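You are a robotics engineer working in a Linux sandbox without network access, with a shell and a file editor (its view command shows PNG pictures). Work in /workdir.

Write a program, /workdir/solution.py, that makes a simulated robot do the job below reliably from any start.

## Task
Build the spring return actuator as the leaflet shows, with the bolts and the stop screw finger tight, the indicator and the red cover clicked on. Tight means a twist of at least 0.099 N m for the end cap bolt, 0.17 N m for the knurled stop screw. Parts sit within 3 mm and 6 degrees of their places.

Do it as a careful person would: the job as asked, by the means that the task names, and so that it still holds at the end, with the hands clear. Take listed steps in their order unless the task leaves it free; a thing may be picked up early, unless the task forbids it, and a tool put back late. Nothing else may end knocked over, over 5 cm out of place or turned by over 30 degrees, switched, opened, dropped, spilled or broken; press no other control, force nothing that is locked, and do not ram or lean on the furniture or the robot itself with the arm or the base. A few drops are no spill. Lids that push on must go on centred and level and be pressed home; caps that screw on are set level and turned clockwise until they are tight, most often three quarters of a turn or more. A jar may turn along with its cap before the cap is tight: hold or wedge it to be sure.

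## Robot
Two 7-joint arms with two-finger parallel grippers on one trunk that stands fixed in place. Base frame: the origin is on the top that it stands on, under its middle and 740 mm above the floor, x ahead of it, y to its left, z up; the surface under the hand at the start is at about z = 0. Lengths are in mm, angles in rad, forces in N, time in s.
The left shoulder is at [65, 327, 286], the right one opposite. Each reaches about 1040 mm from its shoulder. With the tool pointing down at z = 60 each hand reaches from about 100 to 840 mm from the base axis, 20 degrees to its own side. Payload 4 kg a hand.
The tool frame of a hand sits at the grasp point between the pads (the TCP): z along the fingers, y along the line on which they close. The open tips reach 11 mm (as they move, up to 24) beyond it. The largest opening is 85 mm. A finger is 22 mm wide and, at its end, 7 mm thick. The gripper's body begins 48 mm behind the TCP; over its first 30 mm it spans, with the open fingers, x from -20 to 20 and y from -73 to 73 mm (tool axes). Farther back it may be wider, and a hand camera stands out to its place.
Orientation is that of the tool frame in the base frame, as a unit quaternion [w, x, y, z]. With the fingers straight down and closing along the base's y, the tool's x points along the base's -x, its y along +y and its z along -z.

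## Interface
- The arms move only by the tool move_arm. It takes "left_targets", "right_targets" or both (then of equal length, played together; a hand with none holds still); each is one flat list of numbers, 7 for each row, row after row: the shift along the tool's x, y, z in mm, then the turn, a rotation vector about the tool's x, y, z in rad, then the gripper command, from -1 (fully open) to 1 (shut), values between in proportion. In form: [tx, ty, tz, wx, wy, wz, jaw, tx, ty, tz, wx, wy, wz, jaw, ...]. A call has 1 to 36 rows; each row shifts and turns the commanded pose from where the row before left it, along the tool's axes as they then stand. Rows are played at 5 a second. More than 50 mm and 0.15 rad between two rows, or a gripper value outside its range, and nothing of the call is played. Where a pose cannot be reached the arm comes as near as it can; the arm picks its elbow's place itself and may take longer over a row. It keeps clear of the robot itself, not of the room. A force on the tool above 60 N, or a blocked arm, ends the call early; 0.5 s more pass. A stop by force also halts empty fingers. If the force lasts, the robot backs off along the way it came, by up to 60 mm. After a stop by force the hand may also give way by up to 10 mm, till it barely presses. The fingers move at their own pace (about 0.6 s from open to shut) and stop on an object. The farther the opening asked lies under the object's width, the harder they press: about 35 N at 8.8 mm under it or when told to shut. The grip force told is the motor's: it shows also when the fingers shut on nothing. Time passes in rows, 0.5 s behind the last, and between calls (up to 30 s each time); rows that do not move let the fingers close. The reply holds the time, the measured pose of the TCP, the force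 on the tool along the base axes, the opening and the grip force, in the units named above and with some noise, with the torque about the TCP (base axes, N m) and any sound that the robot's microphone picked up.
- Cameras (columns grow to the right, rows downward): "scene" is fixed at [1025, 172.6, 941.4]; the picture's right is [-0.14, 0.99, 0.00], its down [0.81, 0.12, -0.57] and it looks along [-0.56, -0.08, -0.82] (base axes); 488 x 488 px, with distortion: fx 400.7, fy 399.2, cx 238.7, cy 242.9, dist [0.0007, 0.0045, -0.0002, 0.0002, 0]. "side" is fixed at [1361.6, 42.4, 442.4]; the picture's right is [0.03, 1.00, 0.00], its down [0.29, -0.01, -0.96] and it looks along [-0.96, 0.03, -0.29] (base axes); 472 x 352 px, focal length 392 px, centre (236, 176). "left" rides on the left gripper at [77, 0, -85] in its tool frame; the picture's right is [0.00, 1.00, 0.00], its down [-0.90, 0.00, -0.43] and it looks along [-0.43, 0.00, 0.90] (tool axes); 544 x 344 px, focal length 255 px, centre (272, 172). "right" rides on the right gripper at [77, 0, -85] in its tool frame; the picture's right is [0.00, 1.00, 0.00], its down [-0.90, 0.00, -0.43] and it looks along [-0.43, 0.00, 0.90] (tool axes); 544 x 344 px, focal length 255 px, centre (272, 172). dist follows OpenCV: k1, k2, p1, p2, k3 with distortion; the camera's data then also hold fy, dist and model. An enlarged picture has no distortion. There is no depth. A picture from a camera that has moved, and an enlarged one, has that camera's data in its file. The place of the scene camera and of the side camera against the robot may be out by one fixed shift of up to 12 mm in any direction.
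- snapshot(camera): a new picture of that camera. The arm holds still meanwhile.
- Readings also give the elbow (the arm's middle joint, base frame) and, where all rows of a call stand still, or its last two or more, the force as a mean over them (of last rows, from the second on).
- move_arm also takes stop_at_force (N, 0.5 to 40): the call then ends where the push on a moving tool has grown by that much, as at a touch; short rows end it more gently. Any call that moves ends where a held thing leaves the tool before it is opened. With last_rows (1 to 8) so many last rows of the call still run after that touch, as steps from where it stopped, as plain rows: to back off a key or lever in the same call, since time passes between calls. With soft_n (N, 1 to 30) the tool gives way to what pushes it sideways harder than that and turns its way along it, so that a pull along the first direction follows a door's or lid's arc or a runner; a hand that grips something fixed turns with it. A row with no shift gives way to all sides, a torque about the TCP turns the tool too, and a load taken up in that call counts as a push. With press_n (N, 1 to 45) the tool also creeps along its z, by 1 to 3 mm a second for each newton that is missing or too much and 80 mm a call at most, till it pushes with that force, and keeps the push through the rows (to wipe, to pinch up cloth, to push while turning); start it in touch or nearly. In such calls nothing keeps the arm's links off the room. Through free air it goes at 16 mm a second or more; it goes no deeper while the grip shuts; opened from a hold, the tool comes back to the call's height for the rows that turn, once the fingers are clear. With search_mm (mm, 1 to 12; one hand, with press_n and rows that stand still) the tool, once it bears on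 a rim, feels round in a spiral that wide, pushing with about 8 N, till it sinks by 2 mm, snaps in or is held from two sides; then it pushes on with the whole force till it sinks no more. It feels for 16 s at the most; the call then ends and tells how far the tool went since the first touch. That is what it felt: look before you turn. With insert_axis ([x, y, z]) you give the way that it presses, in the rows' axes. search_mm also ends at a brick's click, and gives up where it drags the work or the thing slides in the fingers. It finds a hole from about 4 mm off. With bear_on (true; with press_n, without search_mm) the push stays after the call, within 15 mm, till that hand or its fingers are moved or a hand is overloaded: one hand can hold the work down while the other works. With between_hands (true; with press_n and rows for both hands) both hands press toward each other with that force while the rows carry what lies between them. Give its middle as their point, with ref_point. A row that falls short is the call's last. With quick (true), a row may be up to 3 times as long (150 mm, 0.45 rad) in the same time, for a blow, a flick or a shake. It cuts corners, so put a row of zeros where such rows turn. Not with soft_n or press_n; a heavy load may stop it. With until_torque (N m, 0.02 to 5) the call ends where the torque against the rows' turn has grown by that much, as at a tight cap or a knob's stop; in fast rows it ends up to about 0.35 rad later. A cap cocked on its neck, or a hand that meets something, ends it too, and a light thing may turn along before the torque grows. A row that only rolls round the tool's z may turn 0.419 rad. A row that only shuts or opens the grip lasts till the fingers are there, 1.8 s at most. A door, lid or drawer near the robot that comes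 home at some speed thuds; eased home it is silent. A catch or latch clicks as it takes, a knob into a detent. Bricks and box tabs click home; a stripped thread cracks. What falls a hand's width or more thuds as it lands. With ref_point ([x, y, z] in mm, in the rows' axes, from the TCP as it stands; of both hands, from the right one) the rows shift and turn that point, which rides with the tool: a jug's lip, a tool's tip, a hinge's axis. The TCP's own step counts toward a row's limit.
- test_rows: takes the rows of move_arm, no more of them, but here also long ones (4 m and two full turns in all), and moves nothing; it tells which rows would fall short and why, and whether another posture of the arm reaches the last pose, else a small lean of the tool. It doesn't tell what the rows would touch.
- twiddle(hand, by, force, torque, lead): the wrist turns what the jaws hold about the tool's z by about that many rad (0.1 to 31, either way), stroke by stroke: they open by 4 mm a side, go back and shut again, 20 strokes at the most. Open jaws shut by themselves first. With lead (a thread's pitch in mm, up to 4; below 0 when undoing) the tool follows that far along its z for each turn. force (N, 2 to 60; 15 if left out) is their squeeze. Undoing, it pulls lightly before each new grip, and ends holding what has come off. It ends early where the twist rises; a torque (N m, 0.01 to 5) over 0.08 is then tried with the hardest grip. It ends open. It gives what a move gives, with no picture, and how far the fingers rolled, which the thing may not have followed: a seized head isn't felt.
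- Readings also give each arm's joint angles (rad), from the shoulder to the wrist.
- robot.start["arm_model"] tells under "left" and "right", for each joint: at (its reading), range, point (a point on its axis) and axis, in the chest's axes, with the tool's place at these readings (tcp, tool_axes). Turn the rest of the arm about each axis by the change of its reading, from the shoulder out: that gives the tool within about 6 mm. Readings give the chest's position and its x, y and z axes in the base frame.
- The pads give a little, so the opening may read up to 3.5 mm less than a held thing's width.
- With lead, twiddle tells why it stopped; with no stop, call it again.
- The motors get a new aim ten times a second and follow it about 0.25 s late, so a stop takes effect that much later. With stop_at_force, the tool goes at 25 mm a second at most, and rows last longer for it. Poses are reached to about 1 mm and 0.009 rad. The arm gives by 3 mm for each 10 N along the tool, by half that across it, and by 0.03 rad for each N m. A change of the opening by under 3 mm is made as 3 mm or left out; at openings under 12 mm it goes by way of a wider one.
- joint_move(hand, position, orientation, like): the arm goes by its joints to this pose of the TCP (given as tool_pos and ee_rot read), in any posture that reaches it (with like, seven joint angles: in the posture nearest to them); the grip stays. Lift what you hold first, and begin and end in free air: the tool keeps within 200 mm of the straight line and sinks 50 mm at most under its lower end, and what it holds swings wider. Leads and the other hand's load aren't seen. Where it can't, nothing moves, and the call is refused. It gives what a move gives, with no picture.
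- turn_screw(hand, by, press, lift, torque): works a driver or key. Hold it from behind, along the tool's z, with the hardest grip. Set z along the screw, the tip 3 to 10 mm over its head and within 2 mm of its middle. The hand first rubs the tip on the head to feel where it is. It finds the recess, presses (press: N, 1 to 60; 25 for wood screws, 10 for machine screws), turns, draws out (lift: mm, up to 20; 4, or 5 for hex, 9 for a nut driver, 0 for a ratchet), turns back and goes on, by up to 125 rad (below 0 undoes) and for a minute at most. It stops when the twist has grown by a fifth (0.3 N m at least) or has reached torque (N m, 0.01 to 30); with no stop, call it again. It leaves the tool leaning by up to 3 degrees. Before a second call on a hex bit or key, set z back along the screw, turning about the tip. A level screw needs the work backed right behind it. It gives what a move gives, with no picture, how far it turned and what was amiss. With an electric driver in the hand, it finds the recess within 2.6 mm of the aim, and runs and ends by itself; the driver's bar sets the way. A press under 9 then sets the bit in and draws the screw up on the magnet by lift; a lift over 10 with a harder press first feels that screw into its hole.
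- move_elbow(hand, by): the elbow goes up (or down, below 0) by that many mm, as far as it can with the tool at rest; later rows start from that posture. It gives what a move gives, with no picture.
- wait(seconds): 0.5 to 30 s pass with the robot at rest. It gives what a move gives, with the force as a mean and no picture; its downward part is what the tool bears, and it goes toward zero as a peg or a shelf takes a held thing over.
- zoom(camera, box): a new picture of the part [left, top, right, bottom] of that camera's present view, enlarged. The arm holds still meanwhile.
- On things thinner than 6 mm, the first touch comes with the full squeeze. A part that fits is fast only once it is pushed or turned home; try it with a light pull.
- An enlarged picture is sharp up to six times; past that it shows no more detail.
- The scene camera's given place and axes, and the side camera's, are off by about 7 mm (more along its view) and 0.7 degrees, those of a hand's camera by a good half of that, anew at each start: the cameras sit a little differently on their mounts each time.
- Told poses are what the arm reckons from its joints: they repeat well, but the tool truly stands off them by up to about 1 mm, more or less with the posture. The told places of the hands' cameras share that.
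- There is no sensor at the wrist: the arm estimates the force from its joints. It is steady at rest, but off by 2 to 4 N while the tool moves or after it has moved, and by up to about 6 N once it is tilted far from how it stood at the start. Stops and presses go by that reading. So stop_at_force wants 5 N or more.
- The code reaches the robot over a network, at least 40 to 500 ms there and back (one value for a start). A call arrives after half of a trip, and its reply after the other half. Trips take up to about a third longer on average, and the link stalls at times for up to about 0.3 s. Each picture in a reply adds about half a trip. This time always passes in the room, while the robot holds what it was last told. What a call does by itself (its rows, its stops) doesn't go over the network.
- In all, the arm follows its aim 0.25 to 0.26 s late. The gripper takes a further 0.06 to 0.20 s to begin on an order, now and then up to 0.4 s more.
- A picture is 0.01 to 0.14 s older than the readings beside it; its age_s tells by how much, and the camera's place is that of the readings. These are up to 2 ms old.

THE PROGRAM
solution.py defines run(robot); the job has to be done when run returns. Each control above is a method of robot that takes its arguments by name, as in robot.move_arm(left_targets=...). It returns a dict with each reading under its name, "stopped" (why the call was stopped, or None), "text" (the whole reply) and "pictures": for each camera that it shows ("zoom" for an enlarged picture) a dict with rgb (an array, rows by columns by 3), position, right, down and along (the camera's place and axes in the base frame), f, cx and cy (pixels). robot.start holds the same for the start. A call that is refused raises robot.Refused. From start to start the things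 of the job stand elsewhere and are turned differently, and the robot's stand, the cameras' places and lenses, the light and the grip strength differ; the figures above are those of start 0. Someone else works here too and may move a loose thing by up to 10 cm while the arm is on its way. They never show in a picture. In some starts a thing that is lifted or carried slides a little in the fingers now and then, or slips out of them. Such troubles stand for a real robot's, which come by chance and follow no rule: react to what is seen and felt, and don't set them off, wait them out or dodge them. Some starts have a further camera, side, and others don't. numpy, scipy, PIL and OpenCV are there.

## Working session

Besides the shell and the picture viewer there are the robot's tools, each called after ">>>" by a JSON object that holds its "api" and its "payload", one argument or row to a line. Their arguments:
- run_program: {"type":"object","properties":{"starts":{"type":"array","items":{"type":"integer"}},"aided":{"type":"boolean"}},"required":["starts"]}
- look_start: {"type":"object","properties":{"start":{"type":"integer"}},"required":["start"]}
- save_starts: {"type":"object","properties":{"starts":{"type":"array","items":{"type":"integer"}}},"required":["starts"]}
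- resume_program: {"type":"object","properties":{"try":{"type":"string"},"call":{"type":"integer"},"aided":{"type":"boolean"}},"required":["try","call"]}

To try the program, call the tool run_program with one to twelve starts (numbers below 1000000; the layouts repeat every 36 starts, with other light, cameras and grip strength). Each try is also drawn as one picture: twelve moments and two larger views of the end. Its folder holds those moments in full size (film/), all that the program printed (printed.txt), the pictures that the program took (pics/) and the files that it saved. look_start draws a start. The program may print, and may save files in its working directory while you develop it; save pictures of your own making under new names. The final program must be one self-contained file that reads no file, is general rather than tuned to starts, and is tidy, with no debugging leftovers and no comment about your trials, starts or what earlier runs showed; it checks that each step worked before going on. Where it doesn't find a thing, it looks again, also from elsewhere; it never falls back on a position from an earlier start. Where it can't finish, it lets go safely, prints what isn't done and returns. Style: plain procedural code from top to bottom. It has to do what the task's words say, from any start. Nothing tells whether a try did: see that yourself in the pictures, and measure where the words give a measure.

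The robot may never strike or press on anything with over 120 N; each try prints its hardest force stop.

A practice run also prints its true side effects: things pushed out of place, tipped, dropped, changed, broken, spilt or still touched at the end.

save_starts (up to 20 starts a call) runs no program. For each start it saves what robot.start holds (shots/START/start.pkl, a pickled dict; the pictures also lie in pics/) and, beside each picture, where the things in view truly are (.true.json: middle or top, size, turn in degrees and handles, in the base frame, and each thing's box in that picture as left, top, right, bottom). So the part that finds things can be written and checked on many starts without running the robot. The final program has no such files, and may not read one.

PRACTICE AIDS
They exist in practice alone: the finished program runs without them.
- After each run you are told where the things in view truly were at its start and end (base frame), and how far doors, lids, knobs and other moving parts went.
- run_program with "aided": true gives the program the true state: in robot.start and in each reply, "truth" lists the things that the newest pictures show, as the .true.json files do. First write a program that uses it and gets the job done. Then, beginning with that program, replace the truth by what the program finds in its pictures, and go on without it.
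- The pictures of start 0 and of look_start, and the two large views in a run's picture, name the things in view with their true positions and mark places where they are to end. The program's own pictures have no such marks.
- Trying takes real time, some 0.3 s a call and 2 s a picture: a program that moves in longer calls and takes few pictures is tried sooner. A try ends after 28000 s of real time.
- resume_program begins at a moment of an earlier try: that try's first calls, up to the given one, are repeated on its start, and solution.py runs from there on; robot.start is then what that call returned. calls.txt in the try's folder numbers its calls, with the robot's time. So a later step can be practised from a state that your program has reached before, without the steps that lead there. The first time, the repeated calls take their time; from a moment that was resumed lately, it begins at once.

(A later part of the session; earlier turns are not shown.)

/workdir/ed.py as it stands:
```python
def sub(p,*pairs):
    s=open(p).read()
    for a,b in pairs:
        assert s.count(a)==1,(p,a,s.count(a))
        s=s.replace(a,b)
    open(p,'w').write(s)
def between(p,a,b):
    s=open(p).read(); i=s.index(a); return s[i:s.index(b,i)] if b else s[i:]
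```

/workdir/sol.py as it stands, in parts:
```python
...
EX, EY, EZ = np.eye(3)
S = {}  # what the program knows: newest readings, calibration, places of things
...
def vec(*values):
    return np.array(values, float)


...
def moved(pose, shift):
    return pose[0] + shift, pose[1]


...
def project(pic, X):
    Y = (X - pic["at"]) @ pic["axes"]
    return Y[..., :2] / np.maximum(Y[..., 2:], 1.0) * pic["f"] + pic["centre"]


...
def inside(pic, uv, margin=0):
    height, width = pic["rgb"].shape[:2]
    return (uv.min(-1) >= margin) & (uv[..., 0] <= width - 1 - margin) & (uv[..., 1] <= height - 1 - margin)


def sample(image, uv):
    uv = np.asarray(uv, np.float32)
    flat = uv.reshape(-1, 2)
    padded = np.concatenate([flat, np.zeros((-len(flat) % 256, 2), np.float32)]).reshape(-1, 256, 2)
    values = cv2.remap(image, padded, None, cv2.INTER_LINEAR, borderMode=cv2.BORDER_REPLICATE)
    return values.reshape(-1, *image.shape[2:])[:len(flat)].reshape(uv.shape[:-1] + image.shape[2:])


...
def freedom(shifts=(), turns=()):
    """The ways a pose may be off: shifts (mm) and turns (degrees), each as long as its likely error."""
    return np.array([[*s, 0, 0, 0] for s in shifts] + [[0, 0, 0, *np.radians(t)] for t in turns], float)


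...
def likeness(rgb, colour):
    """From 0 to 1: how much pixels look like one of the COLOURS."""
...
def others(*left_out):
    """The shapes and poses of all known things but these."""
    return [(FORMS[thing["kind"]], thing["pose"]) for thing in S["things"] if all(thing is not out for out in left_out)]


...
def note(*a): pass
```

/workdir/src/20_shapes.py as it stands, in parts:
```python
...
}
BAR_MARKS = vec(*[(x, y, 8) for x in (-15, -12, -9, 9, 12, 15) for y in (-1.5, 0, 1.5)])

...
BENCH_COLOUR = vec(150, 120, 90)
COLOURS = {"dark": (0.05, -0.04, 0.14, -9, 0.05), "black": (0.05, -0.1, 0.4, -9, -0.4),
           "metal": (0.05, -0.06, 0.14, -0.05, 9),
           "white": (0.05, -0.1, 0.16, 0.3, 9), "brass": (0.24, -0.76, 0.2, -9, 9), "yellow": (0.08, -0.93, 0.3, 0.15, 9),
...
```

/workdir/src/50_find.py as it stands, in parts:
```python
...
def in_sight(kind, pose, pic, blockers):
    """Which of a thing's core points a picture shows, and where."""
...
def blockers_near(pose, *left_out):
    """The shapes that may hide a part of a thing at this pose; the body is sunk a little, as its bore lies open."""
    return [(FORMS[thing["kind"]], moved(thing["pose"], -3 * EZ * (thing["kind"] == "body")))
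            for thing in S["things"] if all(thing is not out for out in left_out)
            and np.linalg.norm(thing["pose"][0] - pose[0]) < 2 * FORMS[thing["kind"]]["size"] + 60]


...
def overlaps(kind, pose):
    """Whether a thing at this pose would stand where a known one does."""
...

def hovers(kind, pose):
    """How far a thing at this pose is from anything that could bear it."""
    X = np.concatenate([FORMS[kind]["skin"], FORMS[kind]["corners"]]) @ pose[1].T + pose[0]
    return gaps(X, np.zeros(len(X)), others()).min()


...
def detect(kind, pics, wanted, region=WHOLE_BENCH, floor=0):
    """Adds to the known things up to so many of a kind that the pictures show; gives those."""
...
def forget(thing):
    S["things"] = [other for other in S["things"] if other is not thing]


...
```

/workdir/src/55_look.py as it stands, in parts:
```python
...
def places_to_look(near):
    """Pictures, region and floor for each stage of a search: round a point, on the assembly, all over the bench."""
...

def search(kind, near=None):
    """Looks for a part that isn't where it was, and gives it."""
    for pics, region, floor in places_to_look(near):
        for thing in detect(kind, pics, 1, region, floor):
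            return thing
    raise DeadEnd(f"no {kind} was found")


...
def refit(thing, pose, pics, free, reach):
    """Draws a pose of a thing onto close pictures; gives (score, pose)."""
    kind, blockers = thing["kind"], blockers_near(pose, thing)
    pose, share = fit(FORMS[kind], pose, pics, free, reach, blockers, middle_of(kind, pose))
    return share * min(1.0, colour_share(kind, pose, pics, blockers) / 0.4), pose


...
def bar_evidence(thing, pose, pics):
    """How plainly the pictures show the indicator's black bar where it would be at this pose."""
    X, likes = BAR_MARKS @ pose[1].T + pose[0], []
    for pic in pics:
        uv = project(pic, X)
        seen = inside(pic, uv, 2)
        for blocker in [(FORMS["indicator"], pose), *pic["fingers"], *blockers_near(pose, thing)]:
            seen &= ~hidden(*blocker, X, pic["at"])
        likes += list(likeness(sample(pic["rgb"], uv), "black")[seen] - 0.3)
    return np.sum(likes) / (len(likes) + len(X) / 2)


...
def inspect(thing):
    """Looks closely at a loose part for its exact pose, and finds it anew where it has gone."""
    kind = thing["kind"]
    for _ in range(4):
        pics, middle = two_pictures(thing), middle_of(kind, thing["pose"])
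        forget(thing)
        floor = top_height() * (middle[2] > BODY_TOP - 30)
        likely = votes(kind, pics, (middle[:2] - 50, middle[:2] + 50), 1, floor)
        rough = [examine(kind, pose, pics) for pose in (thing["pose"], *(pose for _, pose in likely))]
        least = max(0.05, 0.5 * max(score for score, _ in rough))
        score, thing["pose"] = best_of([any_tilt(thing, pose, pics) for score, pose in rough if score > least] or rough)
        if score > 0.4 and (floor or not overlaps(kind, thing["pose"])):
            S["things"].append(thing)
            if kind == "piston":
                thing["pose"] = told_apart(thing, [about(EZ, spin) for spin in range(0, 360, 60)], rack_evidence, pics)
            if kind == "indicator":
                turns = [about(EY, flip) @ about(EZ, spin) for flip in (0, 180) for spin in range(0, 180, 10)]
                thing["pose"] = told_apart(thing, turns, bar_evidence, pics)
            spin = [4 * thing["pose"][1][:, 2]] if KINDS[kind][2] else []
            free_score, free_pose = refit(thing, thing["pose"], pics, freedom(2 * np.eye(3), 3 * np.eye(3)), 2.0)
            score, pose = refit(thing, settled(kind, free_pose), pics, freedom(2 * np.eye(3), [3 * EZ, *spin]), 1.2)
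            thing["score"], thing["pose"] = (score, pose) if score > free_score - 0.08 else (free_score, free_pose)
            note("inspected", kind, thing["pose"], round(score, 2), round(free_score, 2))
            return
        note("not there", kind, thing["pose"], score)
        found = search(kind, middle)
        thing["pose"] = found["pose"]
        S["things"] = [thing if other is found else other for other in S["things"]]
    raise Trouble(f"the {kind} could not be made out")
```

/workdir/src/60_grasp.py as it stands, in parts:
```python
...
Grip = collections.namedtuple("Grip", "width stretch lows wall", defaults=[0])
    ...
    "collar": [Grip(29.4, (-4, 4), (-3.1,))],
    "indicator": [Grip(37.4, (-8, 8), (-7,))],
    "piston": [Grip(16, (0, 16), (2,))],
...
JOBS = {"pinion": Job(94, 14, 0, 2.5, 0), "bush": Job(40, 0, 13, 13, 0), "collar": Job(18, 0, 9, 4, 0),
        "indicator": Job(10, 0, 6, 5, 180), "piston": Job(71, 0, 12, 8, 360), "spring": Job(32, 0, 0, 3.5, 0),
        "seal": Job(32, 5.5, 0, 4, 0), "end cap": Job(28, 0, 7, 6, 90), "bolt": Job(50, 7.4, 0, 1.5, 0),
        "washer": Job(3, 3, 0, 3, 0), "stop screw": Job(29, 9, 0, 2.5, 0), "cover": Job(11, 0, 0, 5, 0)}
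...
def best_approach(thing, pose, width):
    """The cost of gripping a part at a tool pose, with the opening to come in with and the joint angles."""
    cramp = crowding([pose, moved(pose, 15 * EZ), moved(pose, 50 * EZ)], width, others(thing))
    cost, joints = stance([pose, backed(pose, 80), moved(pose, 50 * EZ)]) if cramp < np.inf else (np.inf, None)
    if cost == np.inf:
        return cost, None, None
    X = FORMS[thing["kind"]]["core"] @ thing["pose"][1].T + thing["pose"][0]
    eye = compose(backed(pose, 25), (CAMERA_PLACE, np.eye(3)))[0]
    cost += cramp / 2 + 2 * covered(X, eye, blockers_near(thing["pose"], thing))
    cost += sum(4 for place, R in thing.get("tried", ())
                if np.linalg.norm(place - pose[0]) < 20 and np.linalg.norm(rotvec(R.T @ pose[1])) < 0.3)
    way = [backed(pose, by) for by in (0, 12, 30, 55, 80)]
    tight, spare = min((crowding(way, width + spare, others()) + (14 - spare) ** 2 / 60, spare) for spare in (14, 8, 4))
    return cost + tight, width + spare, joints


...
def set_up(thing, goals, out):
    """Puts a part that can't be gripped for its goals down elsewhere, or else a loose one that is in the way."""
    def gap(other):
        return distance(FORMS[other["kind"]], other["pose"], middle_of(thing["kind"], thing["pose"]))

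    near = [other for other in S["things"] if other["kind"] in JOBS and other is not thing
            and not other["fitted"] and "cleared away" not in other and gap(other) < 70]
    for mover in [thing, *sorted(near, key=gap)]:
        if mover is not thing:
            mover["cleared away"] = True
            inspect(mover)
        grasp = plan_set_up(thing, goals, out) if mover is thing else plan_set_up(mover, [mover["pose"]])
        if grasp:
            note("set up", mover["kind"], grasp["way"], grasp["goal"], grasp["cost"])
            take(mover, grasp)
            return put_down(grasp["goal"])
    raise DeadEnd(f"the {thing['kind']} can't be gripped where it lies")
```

View /workdir/v/a.png

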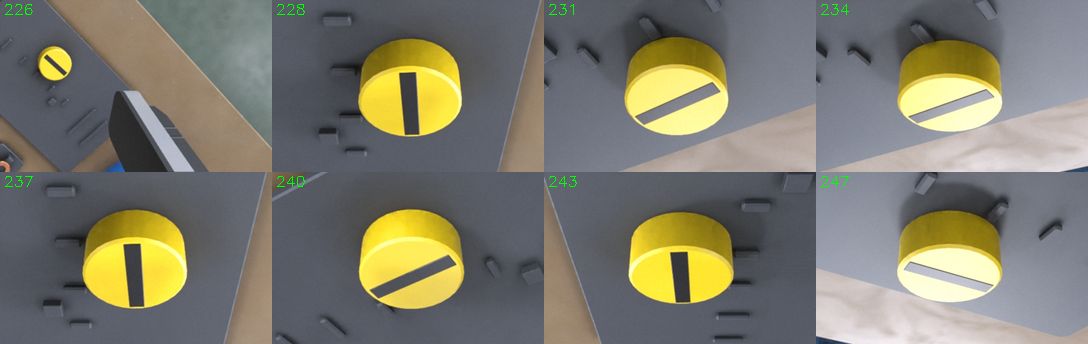

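```bash
cd /workdir
python3 - <<'EOF'
from ed import sub
sub('src/55_look.py',
('''def search(kind, near=None):
    """Looks for a part that isn't where it was, and gives it."""
    for pics, region, floor in places_to_look(near):
        for thing in detect(kind, pics, 1, region, floor):
            return thing
''','''def loose_parts():
    return [thing for thing in S["things"] if thing["kind"] in JOBS and not thing["fitted"]]


def seems_gone(thing, pics):
    """Whether pictures that should show a part at its known place don't."""
    blockers = blockers_near(thing["pose"], thing)
    pics = [pic for pic in pics if in_sight(thing["kind"], thing["pose"], pic, blockers)[0].mean() > 0.6]
    return len(pics) > 2 and refit(thing, thing["pose"], pics, freedom([2 * EX, 2 * EY]), 1.5)[0] < 0.22


def search(kind, near=None):
    """Looks for a part that isn't where it was, and gives it; others that have been moved are found anew too."""
    for pics, region, floor in places_to_look(near):
        doubtful = [thing for thing in loose_parts() if not floor and seems_gone(thing, pics)]
        for thing in doubtful:
            forget(thing)
        found = detect(kind, pics, 1, region, floor)
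        for thing in doubtful:
            if not detect(thing["kind"], pics, 1, region) and not overlaps(thing["kind"], thing["pose"]):
                S["things"].append(thing)
        note("looked for", kind, floor, [thing["pose"] for thing in found][0] if found else None, [thing["kind"] for thing in doubtful])
        if found:
            return found[0]
'''),
('''    X, likes = BAR_MARKS @ pose[1].T + pose[0], []
    for pic in pics:
        uv = project(pic, X)
        seen = inside(pic, uv, 2)
''','''    X, likes = BAR_MARKS @ pose[1].T + pose[0], []
    for pic in pics:
        seen = inside(pic, project(pic, X), 2)
'''),
('''        likes += list(likeness(sample(pic["rgb"], uv), "black")[seen] - 0.3)
''','''        left, bar, right = (sample(pic["rgb"], project(pic, X + y * pose[1][:, 1]))[seen, 0] + 1 for y in (-5.5, 0, 5.5))
        likes += list(np.clip(4 * (1 - bar / np.minimum(left, right)), 0, 1) - 0.3)
'''),
('''            S["things"].append(thing)
            if kind == "piston":''','''            S["things"].append(thing)
            if kind == "piston":'''),
('''            note("inspected", kind''','''            thing["sunk"] = np.clip(-hovers(kind, thing["pose"], thing), 0, 1.6) * (kind != "bolt")
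            note("inspected", kind'''))
sub('src/50_find.py',
('''def hovers(kind, pose):''','''def hovers(kind, pose, *left_out):'''),
('''np.zeros(len(X)), others()).min()''','''np.zeros(len(X)), others(*left_out)).min()'''))
sub('src/20_shapes.py',
('''BAR_MARKS = vec(*[(x, y, 8) for x in (-15, -12, -9, 9, 12, 15) for y in (-1.5, 0, 1.5)])''',
'''BAR_MARKS = vec(*[(x, y, 8) for x in (-15, -12, -9, 9, 12, 15) for y in (-1.2, 0, 1.2)])'''),
(''' "black": (0.05, -0.1, 0.4, -9, -0.4),
           "metal"''',''' "metal"'''))
sub('src/60_grasp.py',
('''    """The cost of gripping a part at a tool pose, with the opening to come in with and the joint angles."""
''','''    """The cost of gripping a part at a tool pose, with the opening to come in with and the joint angles.

    Where the part seems sunk into what it lies on, that is taken to be lower by as much.
    """
    pose = moved(pose, thing["sunk"] * EZ)
'''),
('''Grip(37.4, (-8, 8), (-7,))''','''Grip(37.4, (-8, 8), (-7, -4))'''),
('''    near = [other for other in S["things"] if other["kind"] in JOBS and other is not thing
            and not other["fitted"] and "cleared away" not in other and gap(other) < 70]
''','''    near = [other for other in loose_parts() if other is not thing and "cleared away" not in other and gap(other) < 70]
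'''))
EOF
grep -n '"black"' src/*.py; cat mkdrop.py
```

```text
"mkdrop.py SEED 'start:step,step' ... -> exp/drop.py (dev: drops each part once on its way)"
import sys
from truth import truth
plan={}
for a in sys.argv[2:]:
    s,steps=a.split(':'); o,T=truth(int(s)%36)
    c=[t['centre'] for t in T if 'piston' in t['name']][0]
    plan[(round(c[0]),round(c[1]))]=steps.replace('_',' ').split(',')
open('exp/drop.py','w').write(f'PLAN={plan!r}\nSEED={sys.argv[1]}\n'+'''
def tighten(thing):
    if thing['kind']=='stop screw' and 'cover' in S['plan']: _tighten(thing)
_insert=insert
def insert(home):
    thing=S['held']; job=JOBS[thing['kind']]
    if thing.get('drops',0)<1:
        thing['drops']=thing.get('drops',0)+1
        goal=compose(along(home,job.entry+20),inverse(thing['in_hand']))
        way=plan_way(HAND,goal); f=RNG.uniform(0.05,0.85)
        if way:
            rise,drop,route=way
            if rise: checked(line(HAND,moved(S['aim'][HAND],EZ*rise)))
            j0=joint_angles(HAND); j=j0+(route[-1]-j0)*f; p=arm_points(HAND,j)[2]; q=arm_points(HAND,j0+(route[-1]-j0)*(f+0.05))[2]
            for r in route[:int(f*len(route))]: checked(by_joints(HAND,arm_points(HAND,r)[2],r))
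            checked(by_joints(HAND,p,j))
            v=p[1].T@unit(q[0]-p[0])*8
            jaw=float(np.clip(1-2*(thing['grip'].width+10)/85,-1,1))
            note('DROP',thing['kind'],round(f,2),held_pose())
            call('move_arm',left_targets=[*map(float,v),0,0,0,jaw]*4); S['aim'][HAND]=tool(HAND)
            set_jaws(HAND,0)
            raise Trouble('dropped for a test')
    return _insert(home)
def run(robot):
    global RNG
    t0=time.time()
    try:
        tr=robot.start['truth']; tr=tr['things'] if isinstance(tr,dict) else tr
        c=[t['centre'] for t in tr if 'piston' in t['name']][0]
        key=min(PLAN,key=lambda k:np.hypot(k[0]-c[0],k[1]-c[1])); RNG=np.random.default_rng([SEED,abs(key[0]),abs(key[1])])
        begin(robot); S['plan']=PLAN[key]; survey(); res=[]
        for step in PLAN[key]:
            try:
                if step=='spring':
                    pockets = in_body((0, 0, SPRING_HEIGHT))[0], frame(EZ, known("piston")[0]["pose"][1][:, 0])
                    assemble('spring',compose(pockets,(POCKETS[(0,2,4,1,3,5)[sum(t['fitted'] for t in known('spring'))]],UPRIGHT)))
                else: do_step(step)
                res.append(step+' ok')
            except (Trouble,robot.Refused) as e:
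                res.append(step+' FAILED'); note('FAILED',step,str(e)); make_safe()
                if step in ('pinion','piston','end cap'): break
            dump()
        _print(', '.join(res))
    except Exception: print(traceback.format_exc()); _print('CRASH')
    finally:
        print('real',round(time.time()-t0),'cpu',round(time.process_time())); dump()
''')
s=open('exp/drop.py').read().replace("def tighten(thing):","_tighten=tighten\ndef tighten(thing):"); open('exp/drop.py','w').write(s)
```

```bash
cd /workdir; ls; wc -l src/*
```

```text
ana.py
cal0.npy
cal0.py
ed.py
exp
fake.py
lg.py
lib0.py
mk.sh
mkdrop.py
mont.py
nt.sh
off.py
pics
res.py
runs
shots
sol.py
solution.py
sp.py
src
start0
t1.py
t2.py
t3.py
t4.py
t5.py
t6.py
t7.py
t8.py
t9.py
tab.py
tf.py
tp.py
tq.py
tq2.py
tq3.py
tq4.py
tq5.py
tq6.py
tq7.py
tq8.py
tq9.py
truth.py
v
vw.py
   220 src/10_base.py
   215 src/20_shapes.py
   223 src/30_vision.py
   216 src/40_motion.py
   232 src/50_find.py
   274 src/55_look.py
   336 src/60_grasp.py
   355 src/70_steps.py
  2071 total
```

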